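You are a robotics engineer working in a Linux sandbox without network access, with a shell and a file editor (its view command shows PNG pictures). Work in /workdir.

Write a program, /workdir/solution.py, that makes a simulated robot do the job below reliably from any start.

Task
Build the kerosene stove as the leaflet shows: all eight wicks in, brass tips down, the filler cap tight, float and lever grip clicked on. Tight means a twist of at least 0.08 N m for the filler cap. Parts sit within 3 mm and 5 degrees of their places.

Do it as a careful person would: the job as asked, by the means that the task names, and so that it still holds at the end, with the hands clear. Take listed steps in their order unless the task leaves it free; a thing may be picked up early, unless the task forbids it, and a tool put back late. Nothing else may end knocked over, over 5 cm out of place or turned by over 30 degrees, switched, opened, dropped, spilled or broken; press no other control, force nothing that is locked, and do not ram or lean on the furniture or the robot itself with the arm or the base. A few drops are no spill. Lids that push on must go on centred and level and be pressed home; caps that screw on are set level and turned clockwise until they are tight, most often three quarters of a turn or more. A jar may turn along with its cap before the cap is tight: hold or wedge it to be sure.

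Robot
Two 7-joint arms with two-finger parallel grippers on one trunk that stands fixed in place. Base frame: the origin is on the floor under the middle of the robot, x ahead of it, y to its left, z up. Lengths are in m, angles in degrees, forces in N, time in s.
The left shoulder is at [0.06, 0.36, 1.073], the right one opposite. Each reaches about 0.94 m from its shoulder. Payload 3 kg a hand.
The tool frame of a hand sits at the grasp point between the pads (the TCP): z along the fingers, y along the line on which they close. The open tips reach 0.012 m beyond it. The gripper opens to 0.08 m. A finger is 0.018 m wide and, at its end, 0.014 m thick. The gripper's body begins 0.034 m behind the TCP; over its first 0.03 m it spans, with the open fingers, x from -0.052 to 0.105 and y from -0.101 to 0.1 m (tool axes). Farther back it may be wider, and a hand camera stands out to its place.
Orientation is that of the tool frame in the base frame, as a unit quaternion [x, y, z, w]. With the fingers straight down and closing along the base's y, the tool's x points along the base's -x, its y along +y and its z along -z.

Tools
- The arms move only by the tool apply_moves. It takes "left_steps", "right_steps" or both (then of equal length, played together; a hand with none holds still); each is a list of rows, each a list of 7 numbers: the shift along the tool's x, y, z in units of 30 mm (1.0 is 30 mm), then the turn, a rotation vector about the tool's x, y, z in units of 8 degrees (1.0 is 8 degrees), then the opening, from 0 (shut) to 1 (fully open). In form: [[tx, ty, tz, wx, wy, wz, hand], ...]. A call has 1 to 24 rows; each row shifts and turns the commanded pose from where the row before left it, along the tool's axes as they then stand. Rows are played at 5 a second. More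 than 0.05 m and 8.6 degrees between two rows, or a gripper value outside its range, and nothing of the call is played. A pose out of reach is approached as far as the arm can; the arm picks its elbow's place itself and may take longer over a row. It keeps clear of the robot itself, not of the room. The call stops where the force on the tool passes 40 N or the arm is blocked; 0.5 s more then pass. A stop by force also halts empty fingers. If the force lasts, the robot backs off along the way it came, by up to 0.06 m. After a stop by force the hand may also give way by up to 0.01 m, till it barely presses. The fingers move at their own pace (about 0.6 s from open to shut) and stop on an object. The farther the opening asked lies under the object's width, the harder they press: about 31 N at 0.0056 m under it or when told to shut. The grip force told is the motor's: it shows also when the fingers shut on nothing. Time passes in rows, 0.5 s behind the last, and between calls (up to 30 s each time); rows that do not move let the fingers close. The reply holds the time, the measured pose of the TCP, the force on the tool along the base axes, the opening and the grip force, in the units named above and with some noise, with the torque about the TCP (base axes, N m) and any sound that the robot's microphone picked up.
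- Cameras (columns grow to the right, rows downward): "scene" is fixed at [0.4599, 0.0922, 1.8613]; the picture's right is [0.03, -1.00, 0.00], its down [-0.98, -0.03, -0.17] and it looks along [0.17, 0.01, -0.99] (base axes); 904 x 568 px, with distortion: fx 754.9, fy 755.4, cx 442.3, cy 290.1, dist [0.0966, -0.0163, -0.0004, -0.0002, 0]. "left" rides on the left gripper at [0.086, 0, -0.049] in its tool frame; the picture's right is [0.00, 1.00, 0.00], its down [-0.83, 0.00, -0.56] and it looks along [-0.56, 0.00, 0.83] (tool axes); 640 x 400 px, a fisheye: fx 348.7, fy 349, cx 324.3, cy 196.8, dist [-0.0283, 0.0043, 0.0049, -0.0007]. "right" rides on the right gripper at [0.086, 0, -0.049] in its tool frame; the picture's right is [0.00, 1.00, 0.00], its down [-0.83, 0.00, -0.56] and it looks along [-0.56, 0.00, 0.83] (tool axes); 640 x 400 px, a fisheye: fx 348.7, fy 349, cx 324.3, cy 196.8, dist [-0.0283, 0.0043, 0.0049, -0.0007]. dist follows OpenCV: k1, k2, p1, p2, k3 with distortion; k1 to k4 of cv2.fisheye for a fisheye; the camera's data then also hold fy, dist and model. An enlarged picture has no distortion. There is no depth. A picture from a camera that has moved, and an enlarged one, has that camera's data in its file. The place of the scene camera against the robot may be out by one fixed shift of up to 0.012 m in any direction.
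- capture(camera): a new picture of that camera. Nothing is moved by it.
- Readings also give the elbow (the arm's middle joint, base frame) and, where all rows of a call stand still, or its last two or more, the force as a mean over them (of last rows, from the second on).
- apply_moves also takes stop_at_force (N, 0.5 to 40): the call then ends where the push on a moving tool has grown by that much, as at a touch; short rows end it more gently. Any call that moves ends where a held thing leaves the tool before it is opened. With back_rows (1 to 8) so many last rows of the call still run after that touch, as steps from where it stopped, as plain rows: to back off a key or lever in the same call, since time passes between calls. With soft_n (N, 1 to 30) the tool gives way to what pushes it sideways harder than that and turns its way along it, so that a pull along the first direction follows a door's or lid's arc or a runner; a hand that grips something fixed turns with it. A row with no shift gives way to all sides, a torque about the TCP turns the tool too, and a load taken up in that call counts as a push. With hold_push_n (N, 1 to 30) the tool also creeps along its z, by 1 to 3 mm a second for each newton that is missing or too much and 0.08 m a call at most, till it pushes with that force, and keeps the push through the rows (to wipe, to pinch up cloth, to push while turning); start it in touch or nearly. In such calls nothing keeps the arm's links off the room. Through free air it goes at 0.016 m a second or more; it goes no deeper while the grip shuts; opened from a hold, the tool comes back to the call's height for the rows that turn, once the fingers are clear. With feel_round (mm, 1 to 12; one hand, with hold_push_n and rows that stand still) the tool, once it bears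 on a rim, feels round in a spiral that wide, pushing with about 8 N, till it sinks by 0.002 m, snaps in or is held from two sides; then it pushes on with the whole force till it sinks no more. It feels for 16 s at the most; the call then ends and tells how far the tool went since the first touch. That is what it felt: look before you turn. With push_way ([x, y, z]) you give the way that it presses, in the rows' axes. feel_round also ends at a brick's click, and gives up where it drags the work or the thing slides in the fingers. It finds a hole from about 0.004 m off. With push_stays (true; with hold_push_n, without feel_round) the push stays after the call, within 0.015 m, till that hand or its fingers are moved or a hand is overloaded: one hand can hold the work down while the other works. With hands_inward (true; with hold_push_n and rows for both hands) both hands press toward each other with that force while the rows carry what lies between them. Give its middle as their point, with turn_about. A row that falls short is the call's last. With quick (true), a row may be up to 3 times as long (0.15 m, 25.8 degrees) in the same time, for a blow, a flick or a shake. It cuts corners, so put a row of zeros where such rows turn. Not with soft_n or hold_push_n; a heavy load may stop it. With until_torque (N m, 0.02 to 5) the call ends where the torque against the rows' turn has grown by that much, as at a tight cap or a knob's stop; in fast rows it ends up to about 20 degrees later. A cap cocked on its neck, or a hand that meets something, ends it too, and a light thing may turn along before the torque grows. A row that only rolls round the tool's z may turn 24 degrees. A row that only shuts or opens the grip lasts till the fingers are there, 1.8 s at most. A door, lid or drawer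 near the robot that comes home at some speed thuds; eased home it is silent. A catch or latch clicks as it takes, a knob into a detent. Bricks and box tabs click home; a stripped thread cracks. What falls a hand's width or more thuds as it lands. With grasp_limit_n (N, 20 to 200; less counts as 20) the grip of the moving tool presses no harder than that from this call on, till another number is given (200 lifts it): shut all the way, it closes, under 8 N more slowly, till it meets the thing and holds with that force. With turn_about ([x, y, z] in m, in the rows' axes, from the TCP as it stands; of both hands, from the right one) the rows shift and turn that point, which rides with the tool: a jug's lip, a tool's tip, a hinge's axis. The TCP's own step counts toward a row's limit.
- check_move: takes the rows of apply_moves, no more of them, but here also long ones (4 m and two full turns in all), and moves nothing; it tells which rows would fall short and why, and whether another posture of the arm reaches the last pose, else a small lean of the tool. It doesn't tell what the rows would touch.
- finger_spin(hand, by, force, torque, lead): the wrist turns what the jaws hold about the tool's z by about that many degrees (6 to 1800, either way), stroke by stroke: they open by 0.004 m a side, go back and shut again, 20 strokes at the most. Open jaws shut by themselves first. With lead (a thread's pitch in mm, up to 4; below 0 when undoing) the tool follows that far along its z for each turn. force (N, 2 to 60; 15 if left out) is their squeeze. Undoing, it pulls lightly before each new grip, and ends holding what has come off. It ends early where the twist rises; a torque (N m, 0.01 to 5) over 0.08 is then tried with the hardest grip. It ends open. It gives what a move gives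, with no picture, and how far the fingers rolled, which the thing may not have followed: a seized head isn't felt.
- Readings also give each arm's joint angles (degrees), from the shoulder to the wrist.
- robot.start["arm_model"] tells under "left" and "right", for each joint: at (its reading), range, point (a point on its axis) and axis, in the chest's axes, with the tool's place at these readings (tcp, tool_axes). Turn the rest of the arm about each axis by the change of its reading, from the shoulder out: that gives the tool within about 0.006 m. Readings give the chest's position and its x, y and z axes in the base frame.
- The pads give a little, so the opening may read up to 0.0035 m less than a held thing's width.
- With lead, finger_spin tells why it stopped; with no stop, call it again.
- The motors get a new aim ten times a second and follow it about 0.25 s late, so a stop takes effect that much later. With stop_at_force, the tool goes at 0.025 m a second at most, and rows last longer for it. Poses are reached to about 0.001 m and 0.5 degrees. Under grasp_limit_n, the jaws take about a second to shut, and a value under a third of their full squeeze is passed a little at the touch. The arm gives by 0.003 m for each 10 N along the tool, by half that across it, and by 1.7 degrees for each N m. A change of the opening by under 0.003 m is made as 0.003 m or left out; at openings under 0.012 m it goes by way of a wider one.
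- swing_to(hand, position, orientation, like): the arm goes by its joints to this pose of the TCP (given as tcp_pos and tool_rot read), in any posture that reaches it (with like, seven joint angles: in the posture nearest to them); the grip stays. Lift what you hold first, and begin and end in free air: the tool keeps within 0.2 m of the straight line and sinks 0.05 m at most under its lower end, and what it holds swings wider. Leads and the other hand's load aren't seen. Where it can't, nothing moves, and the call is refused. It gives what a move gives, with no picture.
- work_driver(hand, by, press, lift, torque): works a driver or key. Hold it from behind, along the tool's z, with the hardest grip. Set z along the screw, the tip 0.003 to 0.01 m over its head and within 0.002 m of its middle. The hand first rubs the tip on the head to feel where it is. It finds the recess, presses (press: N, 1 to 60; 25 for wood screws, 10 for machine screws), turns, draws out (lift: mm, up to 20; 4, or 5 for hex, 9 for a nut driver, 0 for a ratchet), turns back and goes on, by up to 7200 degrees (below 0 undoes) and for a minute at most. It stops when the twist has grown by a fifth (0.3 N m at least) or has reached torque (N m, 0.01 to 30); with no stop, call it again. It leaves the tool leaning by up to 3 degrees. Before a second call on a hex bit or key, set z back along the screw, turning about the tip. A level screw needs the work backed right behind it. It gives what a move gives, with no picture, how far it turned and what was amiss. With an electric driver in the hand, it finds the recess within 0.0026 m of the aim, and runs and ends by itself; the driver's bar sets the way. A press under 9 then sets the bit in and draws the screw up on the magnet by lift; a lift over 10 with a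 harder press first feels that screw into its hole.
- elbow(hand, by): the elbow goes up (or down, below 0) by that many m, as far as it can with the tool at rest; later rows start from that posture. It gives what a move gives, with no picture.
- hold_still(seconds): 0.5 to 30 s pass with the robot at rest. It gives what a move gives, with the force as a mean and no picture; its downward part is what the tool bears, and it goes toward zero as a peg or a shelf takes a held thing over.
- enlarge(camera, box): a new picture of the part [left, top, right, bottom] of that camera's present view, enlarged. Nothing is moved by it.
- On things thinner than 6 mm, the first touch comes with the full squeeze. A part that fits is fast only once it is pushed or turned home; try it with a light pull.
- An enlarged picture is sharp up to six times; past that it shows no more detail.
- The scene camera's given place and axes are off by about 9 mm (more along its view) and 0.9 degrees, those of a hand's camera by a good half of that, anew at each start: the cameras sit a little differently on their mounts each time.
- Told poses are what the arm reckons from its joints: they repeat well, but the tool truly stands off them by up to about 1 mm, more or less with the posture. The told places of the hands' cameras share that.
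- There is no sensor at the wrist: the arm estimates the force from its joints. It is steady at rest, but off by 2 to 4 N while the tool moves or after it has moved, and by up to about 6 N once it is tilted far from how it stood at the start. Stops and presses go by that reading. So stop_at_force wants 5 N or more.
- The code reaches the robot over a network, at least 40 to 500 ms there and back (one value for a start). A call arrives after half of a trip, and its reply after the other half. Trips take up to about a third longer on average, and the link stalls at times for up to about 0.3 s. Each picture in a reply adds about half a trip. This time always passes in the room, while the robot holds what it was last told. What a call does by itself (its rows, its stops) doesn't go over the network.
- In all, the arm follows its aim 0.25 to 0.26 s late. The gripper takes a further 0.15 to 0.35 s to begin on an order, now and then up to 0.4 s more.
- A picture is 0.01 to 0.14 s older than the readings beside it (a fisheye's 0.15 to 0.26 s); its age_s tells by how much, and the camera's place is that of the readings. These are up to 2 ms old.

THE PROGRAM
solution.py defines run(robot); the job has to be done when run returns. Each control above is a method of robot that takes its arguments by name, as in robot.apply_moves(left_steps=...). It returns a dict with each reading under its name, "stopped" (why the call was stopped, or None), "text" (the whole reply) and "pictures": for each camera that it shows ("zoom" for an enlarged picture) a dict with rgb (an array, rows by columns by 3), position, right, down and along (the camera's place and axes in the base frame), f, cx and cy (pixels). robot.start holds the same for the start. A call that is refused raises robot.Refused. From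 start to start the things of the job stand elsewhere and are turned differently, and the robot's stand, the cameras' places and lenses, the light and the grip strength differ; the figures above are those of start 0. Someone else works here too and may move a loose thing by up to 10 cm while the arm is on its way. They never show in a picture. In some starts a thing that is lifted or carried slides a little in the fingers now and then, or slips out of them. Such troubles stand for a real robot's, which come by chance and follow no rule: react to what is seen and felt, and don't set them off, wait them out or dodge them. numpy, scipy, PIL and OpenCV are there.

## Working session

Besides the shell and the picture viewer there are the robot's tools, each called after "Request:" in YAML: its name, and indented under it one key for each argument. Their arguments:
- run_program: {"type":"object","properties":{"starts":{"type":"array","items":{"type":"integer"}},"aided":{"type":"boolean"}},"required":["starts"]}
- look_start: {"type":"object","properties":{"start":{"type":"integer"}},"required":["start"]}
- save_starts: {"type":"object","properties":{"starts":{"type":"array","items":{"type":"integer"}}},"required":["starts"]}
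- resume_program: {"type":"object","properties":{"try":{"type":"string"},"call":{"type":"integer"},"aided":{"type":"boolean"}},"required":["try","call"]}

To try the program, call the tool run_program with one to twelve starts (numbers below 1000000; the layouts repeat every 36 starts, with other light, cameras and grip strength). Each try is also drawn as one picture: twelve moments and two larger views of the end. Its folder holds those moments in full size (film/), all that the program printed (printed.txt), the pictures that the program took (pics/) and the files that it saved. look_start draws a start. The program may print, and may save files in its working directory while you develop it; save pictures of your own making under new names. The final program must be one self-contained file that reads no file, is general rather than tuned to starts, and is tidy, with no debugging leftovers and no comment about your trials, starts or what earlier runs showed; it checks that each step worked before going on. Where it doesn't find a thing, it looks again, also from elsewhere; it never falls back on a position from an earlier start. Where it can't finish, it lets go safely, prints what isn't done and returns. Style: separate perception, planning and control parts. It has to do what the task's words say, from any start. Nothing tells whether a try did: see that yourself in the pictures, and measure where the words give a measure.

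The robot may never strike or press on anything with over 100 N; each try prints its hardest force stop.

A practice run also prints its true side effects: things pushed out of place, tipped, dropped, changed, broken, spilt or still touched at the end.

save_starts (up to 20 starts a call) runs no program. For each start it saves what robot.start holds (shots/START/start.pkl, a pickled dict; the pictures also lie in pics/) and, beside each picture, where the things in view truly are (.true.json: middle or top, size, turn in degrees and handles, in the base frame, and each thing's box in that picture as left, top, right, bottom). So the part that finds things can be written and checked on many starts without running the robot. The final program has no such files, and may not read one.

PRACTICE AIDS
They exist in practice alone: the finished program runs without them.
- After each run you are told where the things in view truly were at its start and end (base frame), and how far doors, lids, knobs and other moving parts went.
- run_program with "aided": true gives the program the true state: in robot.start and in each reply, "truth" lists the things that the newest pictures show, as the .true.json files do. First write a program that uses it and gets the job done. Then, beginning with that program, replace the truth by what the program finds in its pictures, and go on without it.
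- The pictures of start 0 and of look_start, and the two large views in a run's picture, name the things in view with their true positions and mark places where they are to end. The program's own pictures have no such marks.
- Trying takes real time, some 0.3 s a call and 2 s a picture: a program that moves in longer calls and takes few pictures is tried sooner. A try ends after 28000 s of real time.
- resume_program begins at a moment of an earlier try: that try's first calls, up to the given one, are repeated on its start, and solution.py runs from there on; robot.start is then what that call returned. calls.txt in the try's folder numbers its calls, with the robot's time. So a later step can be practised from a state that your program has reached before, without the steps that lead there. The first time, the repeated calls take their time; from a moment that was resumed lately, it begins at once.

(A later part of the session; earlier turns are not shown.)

```bash
cd /workdir && cat src/f_planner.py
```

```text
Option = namedtuple("Option", "cost arm pose joints index")
Transfer = namedtuple("Transfer", "cost arm part source pick grasp target final", defaults=[False])
Shove = namedtuple("Shove", "cost arm part start move width")
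TILTS = {side * tilt for side in (1, -1) for tilt in (0, 10, 20, 27, 34, 40, 44, 48, 54, 62, 70, 80, 90, 105, 120, 135, 150)}
HEADROOM, PUSH_GAP = 0.06, 4 * MM
HAND_SKIN = np.vstack([PALM.skin(12 * MM), WRIST.skin(14 * MM)])


def rest_pose(hand):
    """Out of the other arm's way, with the camera turned toward the middle of the table."""
    side = 1 if hand == "left" else -1
    return shift(0.44, 0.46 * side, 1.09) @ hand_down(180 - 60 * side, -28)


def grasps(part, tilt, low, upright):
    """Poses of the tool in a part's frame, with the fingers `tilt` degrees off its axis.

    Unless the part is upright they close along its y."""
    kind = part.kind
    spin, side = grid(np.arange(0, 360, 10) if upright else (0, 180), (1, -1) if kind.wall else (1,))
    if kind.sides:
        along_rib = (spin + 90 * side) % (360 // kind.sides) == 0
        spin, side = spin[along_rib], side[along_rib]
    height = low * MM + PAD_HALF * np.abs(polar(1, tilt)).sum()
    return turn("z", spin) @ shift(0, side * kind.wall * MM, height) @ hand_down(0, tilt) @ shift(z=-PAD_MIDDLE)


def ways_to_hold(part, source, target):
    """The ways of holding a part that is to go from one pose to another, the best first: each a cost and grasps."""
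    lows = part.kind.lows if lean(source) < 150 else [part.shape.height / MM - 27]
    ways = [(k, grasps(part, tilt, low, lean(source) < 10)) for tilt in TILTS for k, low in enumerate(lows)]
    if part.small and min(lean(source), lean(target)) > 60:
        end_to_end = turn("y", 90) @ turn("z", [90, -90]) @ shift(z=-PAD_MIDDLE)
        ways += [(0.5, frame(position=part.shape.middle) @ turn("z", tilt) @ end_to_end) for tilt in (0, 12, -12, 24, -24)]
    ways = [(cost, held[(slant(source @ held) < 65) & (slant(target @ held) < 92)]) for cost, held in ways]
    return sorted(((cost + (slant(source @ held) + slant(target @ held)).min() / 50, held) for cost, held in ways if len(held)),
                  key=lambda way: way[0])


def slant(tool):
    """By how many degrees the fingers point off straight down."""
    return 180 - lean(tool)


def thickness(part, grasp, play=0.0):
    """A part's thickness between the pads when it is held so, with some play (mm) added."""
    return (part.shape.height if abs(grasp[2, 1]) > 0.7 else part.kind.width * MM) + play * MM


def jaws_round(part, grasp, play):
    """The room that the fingers take while they shut on a part from that much play (mm)."""
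    return fingers(thickness(part, grasp, play), play * MM)


def pushes(skin, way, width, side):
    """Poses of the tool just behind a thing that is to be pushed toward the heading `way`, and their costs.

    It is pushed by the finger on that `side`, or by both where that is 0."""
    rolls = side * np.array([0, 10, 20, 28]) if side else (-24, -16, -8, 0, 8, 16, 24)
    face, tilt, roll, height = grid((0, 90, 180, 270), (-20, -10, 0, 12, 24, 36, 42, 48), rolls, (0.1, 0.45))
    turns, ahead = hand_down(face, tilt) @ turn("x", roll), carry(turn("z", -way), skin)
    tips = np.vstack([block.skin(4 * MM) for block in fingers(width).solids[::4] if side * block.pose[1, 3] >= 0])
    tips = carry(turns, tips)
    z = ahead[:, 2].min() + np.maximum(height * np.ptp(ahead[:, 2]), 2 * MM) - tips[..., 2].min(1)
    touching = tips[..., 2] + z[:, None] < ahead[:, 2].max()
    x = ahead[:, 0].min() - PUSH_GAP - np.where(touching, tips[..., 0], -1).max(1)
    y = (ahead[:, 1].min() + ahead[:, 1].max()) / 2 - (tips[..., 1] * touching).sum(1) / touching.sum(1)
    return turn("z", way) @ shift(x, y, z) @ turns, np.abs(tilt) / 40 + np.abs(roll) / 20 + 2 * height + 0.5 * abs(side)


def inside_mat(points, overhang=0):
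    """How far inside the mat's edge points lie that are given in its frame."""
    return np.min(MAT.solids[0].half[:2] + [0, overhang] - np.abs(points[:, :2]), 1)


def as_source(part):
    """The poses that a part may be said to have: a round one that is not upright has its y level."""
    if not part.round or lean(part.pose) < 10:
        return part.pose[None]
    return with_axis(part.pose[:3, 3], part.pose[:3, 2]) @ turn("z", np.arange(0, 180, 10) if lean(part.pose) > 170 else [0])


def on_its_side(shape):
    """The pose in which a round thing lies along x, with its middle over the origin."""
    skin, poses = shape.skin(), turn("y", np.arange(80, 100.1)) @ frame(position=-shape.middle)
    depths = -carry(poses, skin)[..., 2].min(1)
    return raised(poses[np.argmin(depths)], depths.min())


def seatings(part, seat):
    """The poses over its seat in which a part may be let go, and their costs."""
    drop, spin = grid(range(len(part.kind.drops)), np.arange(0, 360, 10 if part.round else 360 / part.kind.sides))
    return seat @ shift(z=np.array(part.kind.drops)[drop] * MM) @ turn("z", spin), 0.5 * drop


class Planner:
    """Chooses hands, grasps, viewpoints and routes that keep clear of everything in the scene."""

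    def __init__(self, scene, arms):
        self.scene, self.arms = scene, arms
        self.shunned, self.dead_ends = [], []
        self.resting = {a: a.kinematics.bones(a.kinematics.solve(rest_pose(a.hand)[None])[0])[0] for a in arms}

    def crowding(self, poses, jaws, thing=None, held=False, room=1 * MM):
        """The cost of standing at each pose for being near things: infinite where the hand would touch one.

        The fingers may touch `thing`; the rest of the hand only if the thing is held and so moves along."""
        costs, fingertips = np.zeros(len(poses)), jaws.skin(4 * MM)
        for skin, pillars, least, span, weight in (
                (HAND_SKIN, self.scene.pillars(thing if held else None), room + 3.5 * MM, 25 * MM, 3),
                (fingertips, self.scene.obstacles(thing), room, 7 * MM, 1.5),
                (fingertips, self.scene.ground(), 0.8 * room, 1 * MM, 0)):
            free = np.isfinite(costs)
            gaps = gaps_at(poses[free], skin, pillars, least, least + span)
            costs[free] += np.where(gaps >= least, weight * (1 - (gaps - least) / span) ** 2, np.inf)
        return costs

    def blocked(self, eyes, targets, *ignored):
        """Which of the eyes have something between them and their targets."""
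        lines = targets[..., None, :] + np.linspace(0.04, 0.8, 40)[:, None] * (eyes - targets)[:, None]
        return clearance(lines, self.scene.obstacles(*ignored), 2 * MM) < 1.5 * MM

    def working(self, poses, jaws, part, held=False):
        """The cost of each pose for working on a part: crowding, and loose things in the camera's way just above it."""
        costs, scene = self.crowding(poses, jaws, part, held), self.scene
        free = np.isfinite(costs)
        eyes = carry(raised(poses[free], 0.025), self.arms[0].lens[:3, 3])
        costs[free] += 4 * self.blocked(eyes, poses[free, :3, 3], part, scene.tank, *[p for p in scene.parts if p.fitted])
        return costs

    def cheapest(self, arm, poses, costs, joints=None, headroom=0.0):
        """The pose that suits an arm best, coming from the given joint angles, or None."""
        for shunned_arm, pose in self.shunned:
            alike = np.linalg.norm((poses - pose)[:, :3] * [0.1, 0.1, 0.1, 1] * [[1], [1], [0.3]], axis=(1, 2)) < 0.05
            costs = costs + 6 * alike * (shunned_arm is arm)
        usable = np.flatnonzero(np.isfinite(costs))
        if not len(usable):
            return None
        angles, strain = arm.kinematics.solve(poses[usable])
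        if headroom:
            strain = np.maximum(strain, arm.kinematics.solve(raised(poses[usable], headroom))[1])
        bones = arm.kinematics.bones(angles)
        other = np.vstack([b for a, b in self.resting.items() if a is not arm])
        apart = np.linalg.norm(bones[:, :, None] - other, axis=3).min((1, 2))
        total = costs[usable] + strain + np.abs(angles - (arm.joints if joints is None else joints)).max(1) / 250
        total[(apart < 0.24) | (clearance(bones[:, :8], self.scene.pillars(), 0.1) < 0.08)] = np.inf
        best = np.argmin(total)
        if not np.isfinite(total[best]):
            return None
        return Option(total[best], arm, poses[usable[best]], angles[best], usable[best])

    def viewpoint(self, target, distance, angle, arms=None, unlike=(), ignored=()):
        """A pose from which a camera sees the target `angle` degrees off the vertical, and not from the ways
        in `unlike`; None if no hand can."""
        yaw, tilt, aside = grid(np.arange(0, 360, 15), (34, 22, 10, -2, -14), (-18, -6, 6))
        options = []
        for arm in arms or self.arms:
            turned = hand_down(yaw, tilt) @ arm.lens
            sight = (turned @ turn("x", -aside))[:, :3, 2]
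            poses = frame(turned[:, :3, :3], target - distance * sight) @ inverse(arm.lens)
            costs = self.crowding(poses, fingers(arm.width), room=15 * MM) + np.abs(angle_between(sight, -UP) - angle) / 12
            costs += 4 * self.blocked(target - distance * sight, target, *ignored) + np.abs(aside) / 40
            for way in unlike:
                costs += np.maximum(1.4 * angle - angle_between(sight, way), 0) / 10
            options.append(self.cheapest(arm, poses, costs))
        return best_of(options)

    def picks(self, part, sources, held):
        """Poses of the tool for taking a part at each of the sources by each of the grasps, and their costs."""
        poses, jaws = (sources[:, None] @ held).reshape(-1, 4, 4), jaws_round(part, held[0], part.kind.play[0])
        tips, lifted, sunk = jaws.skin(6 * MM), np.zeros(len(poses)), np.ones(len(poses), bool)
        beneath = self.scene.ground() if lean(sources[0]) < 60 else self.scene.pillars(part)
        deepest = PAD_HALF * np.abs(polar(1, slant(poses))).sum(0)
        while sunk.any():
            sunk[sunk] = clearance(carry(poses[sunk], tips), beneath, 2 * MM) < 1.2 * MM
            sunk &= lifted < deepest - 2.2 * MM
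            poses[sunk], lifted[sunk] = raised(poses[sunk], 0.5 * MM), lifted[sunk] + 0.5 * MM
        return poses, lifted / (4 * MM) + self.working(poses, jaws, part)

    def can_take(self, part):
        sources = as_source(part)
        return any(np.isfinite(self.picks(part, sources, held)[1]).any() for _, held in ways_to_hold(part, *sources[[0, 0]]))

    def placing(self, arm, part, grasp, targets, costs, joints=None):
        """The best pose of the tool for setting down a part that it holds so, at one of the targets; or None."""
        poses, jaws = targets @ grasp, jaws_round(part, grasp, part.kind.play[1])
        return self.cheapest(arm, poses, costs + self.working(poses, jaws, part, held=True), joints, HEADROOM)

    def transfer(self, part, sources, targets, costs):
        """The best way of taking a part from one of the sources to one of the targets, or None."""
        best = None
        for base, held in ways_to_hold(part, sources[0], targets[0]):
            if best and best.cost < base + 1.5:
                break
            arms = [arm for arm in self.arms if len(sources) == 1 or self.placing(arm, part, held[0], targets, costs)]
            poses, pick_costs = self.picks(part, sources, held) if arms else (None, None)
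            for arm in arms:
                pick = self.cheapest(arm, poses, base + pick_costs, headroom=HEADROOM)
                if pick and not (best and best.cost < pick.cost):
                    source = sources[pick.index // len(held)]
                    grasp = inverse(source) @ pick.pose
                    put = self.placing(arm, part, grasp, targets, costs, pick.joints)
                    if put:
                        best = best_of([best, Transfer(pick.cost + put.cost, arm, part, source, pick.pose, grasp,
                                                       targets[put.index])])
        return best

    def free_spots(self, part, margin):
        """Points on the mat where a part has that margin all round, and how much room each has."""
        spots = np.stack(grid(np.arange(-0.15, 0.151, 0.01), np.arange(-0.465, 0.466, 0.015), [0]), 1)
        overhang = 0.08 if part.kind.sides else 0      # three legs stand firm across the mat's end
        spots = carry(self.scene.mat.pose, spots[inside_mat(spots, overhang) > max(0.5 * part.shape.radius, 0.03)])
        room = clearance(spots[:, None], self.scene.obstacles(part), 0.15)
        for other in self.scene.things(part):
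            room = np.minimum(room, np.linalg.norm((spots - other.middle)[:, :2], axis=1) - other.shape.radius)
        free = room > (part.shape.size if part.lying or part.shape is WICK else part.shape.radius) + margin
        return spots[free], room[free]

    def resting_places(self, part):
        """Poses in which a part can be laid down in the open: on its side, unless it stands and can stand."""
        spots, room = self.free_spots(part, 15 * MM)
        spots = spots[np.argsort(0.05 * np.linalg.norm(spots - self.scene.tank.pose[:3, 3], axis=1) - room)]
        turns = turn("z", np.arange(0, 360, 20)) @ on_its_side(part.shape) if part.lying or part.shape is WICK else np.eye(4)
        return (frame(position=spots[spread(spots, 0.045, 16), None]) @ turns).reshape(-1, 4, 4)

    def seat_is_free(self, part):
        scene = self.scene
        loose = scene.obstacles(part, scene.tank, *[other for other in scene.parts if other.fitted])
        return clearance(carry(scene.seat(part), part.shape.skin()), loose, 4 * MM) > 3 * MM

    def toward_seat(self, part):
        """The transfer of a part to its seat, or else to a place from which it can get there; or None."""
        if lean(part.pose) > 150:
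            places = self.resting_places(part)
            return self.transfer(part, as_source(part), raised(places, 4 * MM), 0) if len(places) else None
        if not self.seat_is_free(part):
            return None
        seats = seatings(part, self.scene.seat(part))
        direct = self.transfer(part, as_source(part), *seats)
        if (not direct or direct.cost > 9) and self.can_take(part):
            places = self.resting_places(part)
            for _ in range(3):
                onward = self.transfer(part, places, *seats) if len(places) else None
                if onward is None or direct and direct.cost < onward.cost + 2:
                    break
                spins = turn("z", np.arange(0, 360, 10) if lean(onward.source) < 10 else [0])
                first = self.transfer(part, as_source(part), raised(onward.source, 1 * MM) @ spins, 0)
                if first:
                    return first
                places = places[np.abs(places - onward.source).max((1, 2)) > 0.06]
        return direct and direct._replace(final=True)

    def out_of_the_way(self, other, busy):
        """The transfer of a standing part to a spot farther from the nearer of the busy points, or None.

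        It likes spots far from them and from the small parts that are still loose."""
        spots, room = self.free_spots(other, 12 * MM)
        small = [part.middle for part in self.scene.things(other) if part.small and not part.fitted]
        distances = np.linalg.norm((np.vstack([other.middle, spots])[:, None] - [*busy, *small])[..., :2], axis=2)
        now, *then = distances[:, np.argmin(distances[0, :len(busy)])]
        gain = np.minimum(distances[1:].min(1), 0.3) + 0.3 * np.minimum(room - other.shape.radius, 0.05)
        farther = [k for k in np.argsort(-gain) if then[k] > now + 0.025]
        if not farther:
            return None
        best = np.array(farther)[spread(spots[farther], 0.04, 16)]
        targets = frame(position=spots[best, None] + 1.5 * MM * UP) @ turn("z", np.arange(0, 360, 30))
        return self.transfer(other, as_source(other), targets.reshape(-1, 4, 4), np.repeat(40 * (gain[best[0]] - gain[best]), 12))

    def openness(self, part, points):
        """How much room there is for the hand's body round each point; less where the part was stuck before."""
        radius, angle = grid((0.02, 0.045, 0.07, 0.1), np.arange(0, 360, 20))
        around = points[:, None] * [1, 1, 0] + np.stack([*polar(radius, angle), self.scene.floor + 0.04 + 0 * angle], 1)
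        room = (clearance(around[..., None, :], self.scene.obstacles(part), 0.02) / 0.02 * (0.13 - radius)).sum(1)
        return room - sum(np.exp(-np.sum((points - end) ** 2, 1) / 0.035 ** 2) for end in self.dead_ends)

    def shove(self, part):
        """A push with a fingertip that takes a part into more open space, or None."""
        skin, obstacles = carry(part.pose, part.shape.skin(4 * MM)), self.scene.obstacles(part)
        ways, lengths = grid(np.arange(0, 360, 15), (0.02, 0.035, 0.05, 0.07))
        moves = np.stack([*polar(lengths, ways), 0 * ways], 1)
        swept = clearance(skin + np.linspace(0.2, 1, 7)[:, None, None, None] * moves[:, None], obstacles, 2 * MM).min(0)
        inside = inside_mat(carry(inverse(self.scene.mat.pose), part.middle + moves))
        gain = self.openness(part, part.middle + moves) - self.openness(part, part.middle[None])
        usable = (swept >= clearance(skin, obstacles, 2 * MM) - 0.3 * MM) & (inside > part.shape.size) & (gain > 0.05)
        best = None
        for k in np.flatnonzero(usable)[np.argsort(-gain[usable])]:
            if best and best.cost < 2.5 - 3 * gain[k]:
                break
            for width, side in ((FULL_WIDTH, 1), (FULL_WIDTH, -1), (6 * MM, 0)):
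                poses, costs = pushes(skin, ways[k], width, side)
                for share in (0, 1, 0.5, 0.25, 0.75):
                    free = np.isfinite(costs)
                    moved = frame(position=share * (moves[k] + PUSH_GAP * unit(moves[k]))) @ poses[free]
                    costs[free] += self.crowding(moved, fingers(width), part if share else None, held=share > 0) / 5
                for arm in self.arms:
                    push = self.cheapest(arm, poses, costs - 3 * gain[k], headroom=HEADROOM)
                    best = best_of([best, push and Shove(push.cost, arm, part, push.pose, moves[k], width)])
        return best

    def next_move(self, part):
        """The next transfer or shove that gets a part nearer to its seat, if need be by clearing the way; or None."""
        move = self.toward_seat(part)
        if move:
            return move
        busy = np.array([part.middle, self.scene.seat(part)[:3, 3]])
        gaps = {other: np.linalg.norm((other.middle - busy)[:, :2], axis=1).min() - other.shape.radius
                for other in self.scene.things(part, self.scene.tank, self.scene.rack)
                if not other.fitted and other.shape is not WICK and lean(other.pose) < 10}
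        near = [other for other in sorted(gaps, key=gaps.get)[:3] if gaps[other] < 0.13]
        clearings = [move for move in (self.out_of_the_way(other, busy) for other in near) if move]

        def opens(clearing, plan):
            stood, clearing.part.pose = clearing.part.pose, clearing.target
            possible = plan(part)
            clearing.part.pose = stood
            return possible

        move = next((c for c in clearings if opens(c, self.toward_seat)), None)
        if move or not (part.small or part.lying) or part.pose[2, 3] > self.scene.floor + 0.04:
            return move or next(iter(clearings), None)
        move = self.shove(part) or next((c for c in clearings if opens(c, self.shove)), None)
        if not move:
            self.dead_ends.append(part.middle)
        return move or self.shove(part) or next(iter(clearings), None)

    def poke(self, part, top):
        """The pose in which the tip of the shut fingers bears on the middle of a part's top; or None."""
        yaw, tilt = grid(np.arange(0, 360, 15), (0, 10, -10, 20, -20, 30, -30, 40))
        poses = frame(position=top) @ hand_down(yaw, tilt) @ shift(PAD_HALF * np.sign(tilt), 0, -TIP)
        costs = self.crowding(poses, fingers(0), part) + np.abs(tilt) / 20
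        return best_of([self.cheapest(arm, poses, costs, headroom=HEADROOM) for arm in self.arms])

    def stroke(self, part):
        """The longest clockwise turn for which a hand can hold a part on its seat: the pose to begin in, and the degrees."""
        kind, step, options = part.kind, 5, []
        seat = frame(position=self.scene.seat(part)[:3, 3] + THREAD_LENGTH * UP)
        for tilt in (0, 10, -10, 20, -20):
            poses = seat @ turn("z", np.arange(0, 360, step)) @ grasps(part, tilt, kind.lows[0], True)[0]
            free = np.isfinite(self.crowding(poses, jaws_round(part, np.eye(4), kind.play[1]), part, room=2 * MM))
            for arm in self.arms:
                joints, strain = arm.kinematics.solve(poses)
                smooth = free & (strain < 2) & (np.abs(joints - np.roll(joints, 1, 0)).max(1) < 25)
                arcs = step * (np.cumprod([np.roll(smooth, k) for k in range(19)], 0).sum(0) - 1)
                option = self.cheapest(arm, poses, np.where(arcs >= 20, abs(tilt) / 5 - arcs / 10, np.inf), headroom=HEADROOM)
                options.append((option, arcs[option.index]) if option else None)
            if any(options):
                return min(filter(None, options), key=lambda entry: entry[0].cost)
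        return None, 0

    def hover(self, pose, points, pillars, gap):
        """The pose raised so far that the points, which ride on it, are `gap` clear of the pillars."""
        rises = np.arange(0.01, 0.25, 0.003)
        clear = clearance(carry(raised(pose, rises), points), pillars, 2 * gap) >= gap
        return raised(pose, rises[np.argmax(clear)])

    def route(self, arm, goal, stray=0.0):
        """The ways up, across and down to a goal, as low as the things between allow; None if there are none.

        It also clears the loose parts if they have been moved by up to `stray` since they were seen."""
        start, kinematics = arm.pose, arm.kinematics
        if np.linalg.norm((goal - start)[:2, 3]) < 6 * MM and np.abs(goal - start)[:3, :3].max() < 0.06:
            return None, None, straight(start, goal)
        skin = np.vstack([HAND_SKIN, fingers(arm.width).skin(6 * MM), arm.cargo()])
        pillars = np.vstack([self.scene.pillars(arm.load), *self.scene.strays(stray, arm.load)])
        for level in min(start[2, 3], goal[2, 3]) + np.arange(0, 0.42, 0.012):
            a, b = (raised(p, max(level - p[2, 3], 0)) for p in (start, goal))
            if clearance(carry(np.array([a, b]), skin), pillars, 0.03).min() < 0.018:
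                continue
            ends, strain = kinematics.solve(np.array([a, b]))
            curved = jointwise(kinematics, a, b, ends)
            spin = wrapped(np.diff(heading(curved(np.linspace(0, 1, 40)) @ turn("z", 90)))).sum()
            for way in (straight(a, b, spin), curved):
                poses = paced(way, 0.02)
                if (way is curved or kinematics.solve(poses)[1].max() < min(strain.max(), 3) + 0.5) \
                        and clearance(carry(poses, skin), pillars, 0.03).min() >= 0.017:
                    return straight(start, a), way, straight(b, goal)
        return None


def best_of(options):
    return min((o for o in options if o), key=lambda o: o.cost, default=None)
```

```bash
cd /workdir && cat src/y_job.py
```

```text
class Fitter:
    """Takes, carries, sets down, presses and screws."""

    def __init__(self, scene, planner, mover, lookout):
        self.scene, self.planner, self.mover, self.lookout = scene, planner, mover, lookout

    def above(self, arm, goal, gap=0.018):
        """The pose over a goal in which the fingers and their load are clear of all beneath."""
        points = np.vstack([fingers(arm.width).skin(6 * MM), arm.cargo()])
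        return self.planner.hover(goal, points, self.scene.pillars(arm.load), gap)

    def lower(self, arm, goal, force=12):
        """Goes straight down to a goal in stages, each of which mends the last one's error; False at a touch."""
        height = arm.pose[2, 3] - goal[2, 3]
        stages = [rise for rise in (height - 4 * MM, height - 14 * MM, 5 * MM) if rise >= 5 * MM]
        return all(arm.glide(raised(goal, rise), SLOW, stop_at_force=force) for rise in (*sorted(stages)[::-1], 0))

    def rise(self, arm, pose):
        """Goes straight up to the height of a pose."""
        if not arm.glide(raised(arm.pose, max(pose[2, 3] - arm.pose[2, 3], 0)), 1.5 * SLOW):
            raise Setback(f"the {arm.hand} arm was stopped: {arm.stopped}")

    def descend(self, arm, goal, part):
        """Brings the empty fingers down beside a part."""
        start = arm.pose
        if not self.lower(arm, goal):
            self.planner.shunned.append((arm, goal))
            self.rise(arm, start)
            raise Setback(f"the hand met something on its way down to the {part.name}")

    def take(self, move):
        arm, part = move.arm, move.part
        opening = thickness(part, move.grasp, part.kind.play[0])
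        self.mover.travel(arm, over(move.pick, opening, part), move.pick, opening)
        self.descend(arm, self.lookout.confirm(arm, part) @ move.pick, part)
        arm.set_jaws(0)
        if not arm.holds(part, move.grasp):
            arm.set_jaws(opening)
            self.planner.shunned.append((arm, move.pick))
            raise Setback(f"the fingers did not close on the {part.name}")
        arm.load, arm.grasp, arm.swung = part, move.grasp, False
        for each in self.mover.arms:
            each.clicked = False
        self.rise(arm, self.above(arm, arm.pose))

    def bring(self, move):
        """Takes the held part to over its target; gives the pose of the tool that sets it there."""
        arm, part, goal = move.arm, move.part, move.target @ move.arm.grasp
        for _ in range(4):
            self.mover.travel(arm, self.above(arm, goal, 0.014), goal)
            if move.final:
                self.lookout.confirm_tank(arm, self.scene.seat(part))
            self.lookout.check_load(arm)
            targets, costs = seatings(part, self.scene.seat(part)) if move.final else (move.target[None], 0)
            swing = np.linalg.norm((targets @ arm.grasp - goal)[:, :3, :3], axis=(1, 2))
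            option = self.planner.placing(arm, part, arm.grasp, targets, costs + 10 * swing)
            if option is None:
                raise Setback(f"the {part.name} cannot be set down as it is held")
            strayed, goal = np.abs((option.pose - goal)[:3] * [0.03, 0.03, 0.03, 1]).max(), option.pose
            if strayed < 3 * MM:
                return goal
        raise Setback(f"the {part.name} does not keep still in the fingers")

    def set_down(self, move):
        """Brings the held part down on its target, and aims anew if it meets something on the way."""
        arm, part = move.arm, move.part
        for _ in range(3):
            goal = self.bring(move)
            start = arm.pose
            if self.lower(arm, goal) or arm.pose[2, 3] - goal[2, 3] < 2.5 * MM:
                return
            self.rise(arm, start)
        raise Setback(f"the {part.name} meets something on its way down")

    def let_go(self, arm):
        part, arm.load = arm.load, None
        arm.set_jaws(thickness(part, arm.grasp, part.kind.play[1]))
        self.rise(arm, over(arm.pose, arm.width, part))

    def put_back(self, move):
        """Sets the held part down where it was taken from."""
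        arm = move.arm
        goal = raised(move.source @ arm.grasp, 1 * MM)
        self.rise(arm, self.above(arm, arm.pose))
        self.mover.travel(arm, self.above(arm, goal))
        self.abandon(arm, arm.pose[2, 3] - goal[2, 3])

    def abandon(self, arm, depth=0.3):
        """Sets the held part on whatever is beneath it; how it then lies has to be seen anew."""
        part = arm.load
        self.lower(arm, raised(arm.pose, -depth), force=10)
        self.let_go(arm)
        part.lose()

    def press(self, arm, depth, force):
        """Presses down step by step till there is a click, the force is reached or the hand has sunk by `depth`."""
        arm.settle()
        aim, lowest, before = arm.pose, arm.pose[2, 3] - depth, arm.force
        for _ in range(15):
            push = arm.force - before
            if arm.clicked or push[2] > force or arm.pose[2, 3] < lowest:
                break
            step = np.array([*(0.2 * MM * push[:2] * (push[2] > 6)), -2.5 * MM])
            if not arm.follow(frame(position=np.outer((0.5, 1), step)) @ aim, aim):
                return
            aim = frame(position=step) @ aim
        DBG("pressed", (arm.pose[2, 3] - lowest - depth) / MM, arm.force - before, arm.clicked)
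        arm.follow(paced(straight(aim, arm.pose), SLOW), aim)

    def poke(self, part, force):
        """Presses a part home with the shut fingertips; gives the arm."""
        top = carry(part.pose, part.shape.height * UP)
        depth = max(top[2] - carry(self.scene.seat(part), part.shape.height * UP)[2], 0)
        option = self.planner.poke(part, top - depth * UP)
        if option is None:
            raise Setback(f"no finger gets at the {part.name}")
        arm, touch = option.arm, raised(option.pose, depth)
        self.mover.travel(arm, raised(touch, 0.02), option.pose, opening=0)
        self.lower(arm, raised(touch, 3 * MM))
        self.press(arm, depth + (8 if part.kind.fixing else 3) * MM, force)
        self.rise(arm, raised(touch, 0.03))
        arm.set_jaws(0.05)
        return arm

    def strokes(self, part, count):
        """Turns a cap clockwise so many times; gives the arm, the degrees turned and the twists felt."""
        option, arc = self.planner.stroke(part)
        if option is None:
            raise Setback(f"no hand can turn the {part.name}")
        arm, start, kind, twists = option.arm, option.pose, part.kind, []
        opening = (kind.width + kind.play[1]) * MM
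        way = about(self.scene.seat(part)[:3, 3], turn("z", -np.linspace(0, arc, 16))) @ start
        self.mover.travel(arm, over(start, opening, part), way[-1], opening)
        self.descend(arm, start, part)
        for _ in range(count):
            arm.glide(start)
            arm.set_jaws(0, grasp_limit_n=CAP_SQUEEZE)
            if not arm.holds(part, inverse(part.pose) @ start):
                arm.set_jaws(opening, grasp_limit_n=FULL_SQUEEZE)
                raise Setback(f"the fingers did not close on the {part.name}")
            for k in range(0, 15, 3):
                arm.follow(way[k + 1:k + 4], way[k])
                twists.append(arm.torque[2])
            arm.set_jaws(opening, grasp_limit_n=FULL_SQUEEZE)
        self.rise(arm, over(arm.pose, opening, part))
        return arm, count * arc, twists

    def screw(self, part):
        """Screws a cap down its thread and on, till its twist has risen and the pads slip on it."""
        turned, twists = 0, []
        while turned < 2.5 * THREAD_DEGREES:
            arm, degrees, felt = self.strokes(part, 3)
            turned, twists = turned + degrees, twists + felt
            offset, leaning = self.lookout.check_seat(arm, part, THREAD_LENGTH + 6 * MM)
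            risen = np.mean(felt[-10:]) - np.mean(twists[:30])
            DBG("strokes", turned, offset / MM, leaning, risen, np.array(felt).reshape(-1, 5).mean(1))
            if leaning > 5 or offset[2] > THREAD_LENGTH + 2.5 * MM:
                part.placed = False
                raise Setback(f"the {part.name} is cocked on its neck")
            if turned > THREAD_DEGREES + 45 and offset[2] < 1.2 * MM and (risen > TIGHT or turned > 1.7 * THREAD_DEGREES):
                return
        raise Setback(f"the {part.name} does not get tight")

    def shove(self, move):
        arm, part = move.arm, move.part
        self.mover.travel(arm, over(move.start, move.width, part), move.start, move.width)
        self.lookout.confirm(arm, part)
        self.descend(arm, move.start, part)
        arm.glide(frame(position=move.move + PUSH_GAP * unit(move.move)) @ move.start, 4 * MM, stop_at_force=10)
        pushed = (arm.pose - move.start)[:3, 3] * [1, 1, 0] - PUSH_GAP * unit(move.move)
        arm.glide(frame(position=-2 * MM * unit(move.move)) @ arm.pose, SLOW)
        self.rise(arm, over(arm.pose, move.width, part))
        part.pose = frame(position=pushed) @ part.pose


def over(goal, width, part):
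    """The pose over a goal in which the fingertips are above a part."""
    top = carry(part.pose, part.shape.skin())[:, 2].max()
    return raised(goal, max(top + 0.018 - carry(goal, fingers(width).skin())[:, 2].min(), 0.01))


class Job:
    """Fits the parts in the leaflet's order, and takes stock whenever a step goes wrong."""

    def __init__(self, robot):
        self.arms, self.troubles = [Arm(robot, hand) for hand in HANDS], (Setback, robot.Refused)
        self.scene = Scene()
        self.planner = Planner(self.scene, self.arms)
        self.mover = Mover(self.arms, self.planner)
        self.lookout = Lookout(self.scene, self.planner, self.mover)
        self.fitter = Fitter(self.scene, self.planner, self.mover, self.lookout)
        self.has_bearings = self.has_stock = False

    def next_move(self):
        """A move for one of the parts of the leaflet's first unfinished step."""
        due = [part for part in self.scene.parts if not part.fitted]
        due = [part for part in due if part.kind.step == due[0].kind.step]
        for part in due:
            move = self.planner.next_move(part)
            DBG("move", part, move)
            if move:
                return move
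        raise Setback(f"there is no way to take the {due[0].name} to its place")

    def advance(self, move):
        arm, part = move.arm, move.part
        if isinstance(move, Shove):
            self.fitter.shove(move)
            return self.lookout.find_again(part)
        try:
            self.fitter.take(move)
            self.fitter.set_down(move)
        except (Setback, Replan):
            if arm.load:
                self.has_stock = False
                self.fitter.put_back(move)
            raise
        height = part.pose[2, 3] - self.scene.seat(part)[2, 3]
        if move.final and part.kind.fixing == "click":
            self.fitter.press(arm, height + 3 * MM, 24)
        part.placed = move.final
        self.fitter.let_go(arm)
        if move.final:
            self.finish(arm, part, height + 0.012)
        else:
            self.lookout.find_again(part)

    def finish(self, arm, part, highest):
        """Makes sure that a part which was let go over its seat is home and fast; else it has to be taken anew."""
        fixing = part.kind.fixing
        for pokes_left in (2, 1, 0):
            offset, leaning = self.lookout.check_seat(arm, part, highest)
            straight_on = np.hypot(*offset[:2]) < 3.3 * MM and leaning < 4.5
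            DBG("done", part.name, offset / MM, leaning, arm.clicked)
            if fixing == "click":
                part.fitted = any(each.clicked for each in self.arms)
            elif fixing == "screw" and straight_on:
                self.fitter.screw(part)
                part.fitted = True
            else:
                part.fitted = straight_on and abs(offset[2]) < 2 * MM
            if part.fitted:
                return
            if not (pokes_left and straight_on and (fixing or part.shape is WICK)):
                break
            arm = self.fitter.poke(part, 32 if fixing else 12)
        part.placed = False
        raise Setback(f"the {part.name} does not go home" if straight_on else f"the {part.name} sits askew")

    def step(self):
        unsure = [part for part in self.scene.parts if part.placed and not part.fitted]
        if not self.has_bearings:
            self.lookout.get_bearings()
            self.has_bearings = True
        elif not self.has_stock:
            self.lookout.take_stock()
            self.has_stock = True
        elif unsure:
            part = unsure[0]
            arm = self.lookout.face(part, part.middle)
            if arm is None:
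                raise Setback(f"no camera gets a view of the {part.name}")
            self.finish(arm, part, max(part.kind.drops) * MM + 0.012)
        else:
            self.advance(self.next_move())

    def withdraw(self):
        """Sets down anything held and takes the hands straight up out of the work."""
        for arm in 2 * self.arms:
            with suppress(*self.troubles):
                if arm.load:
                    self.fitter.abandon(arm)
                if self.has_bearings and arm.pose[2, 3] < self.scene.floor + 0.22:
                    arm.glide(raised(arm.pose, self.scene.floor + 0.23 - arm.pose[2, 3]), SLOW, stop_at_force=15)

    def missing(self):
        return [part.name for part in self.scene.parts if not part.fitted]

    def build(self):
        patience, fewest = PATIENCE, len(self.missing())
        while self.missing() and patience > 0:
            try:
                self.step()
            except Replan as reason:
                print(f"Planning anew: {reason}")
            except self.troubles as reason:
                print(f"Taking stock: {reason}")
                patience, self.has_stock = patience - 2, False
                self.withdraw()
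            patience -= 1
            if len(self.missing()) < fewest:
                patience, fewest = PATIENCE, len(self.missing())
        for arm in self.arms:
            with suppress(*self.troubles):
                self.mover.rest(arm)
        print("Not done: " + ", ".join(self.missing()) if self.missing() else "The stove is built.")


def run(robot):
    Job(robot).build()
```

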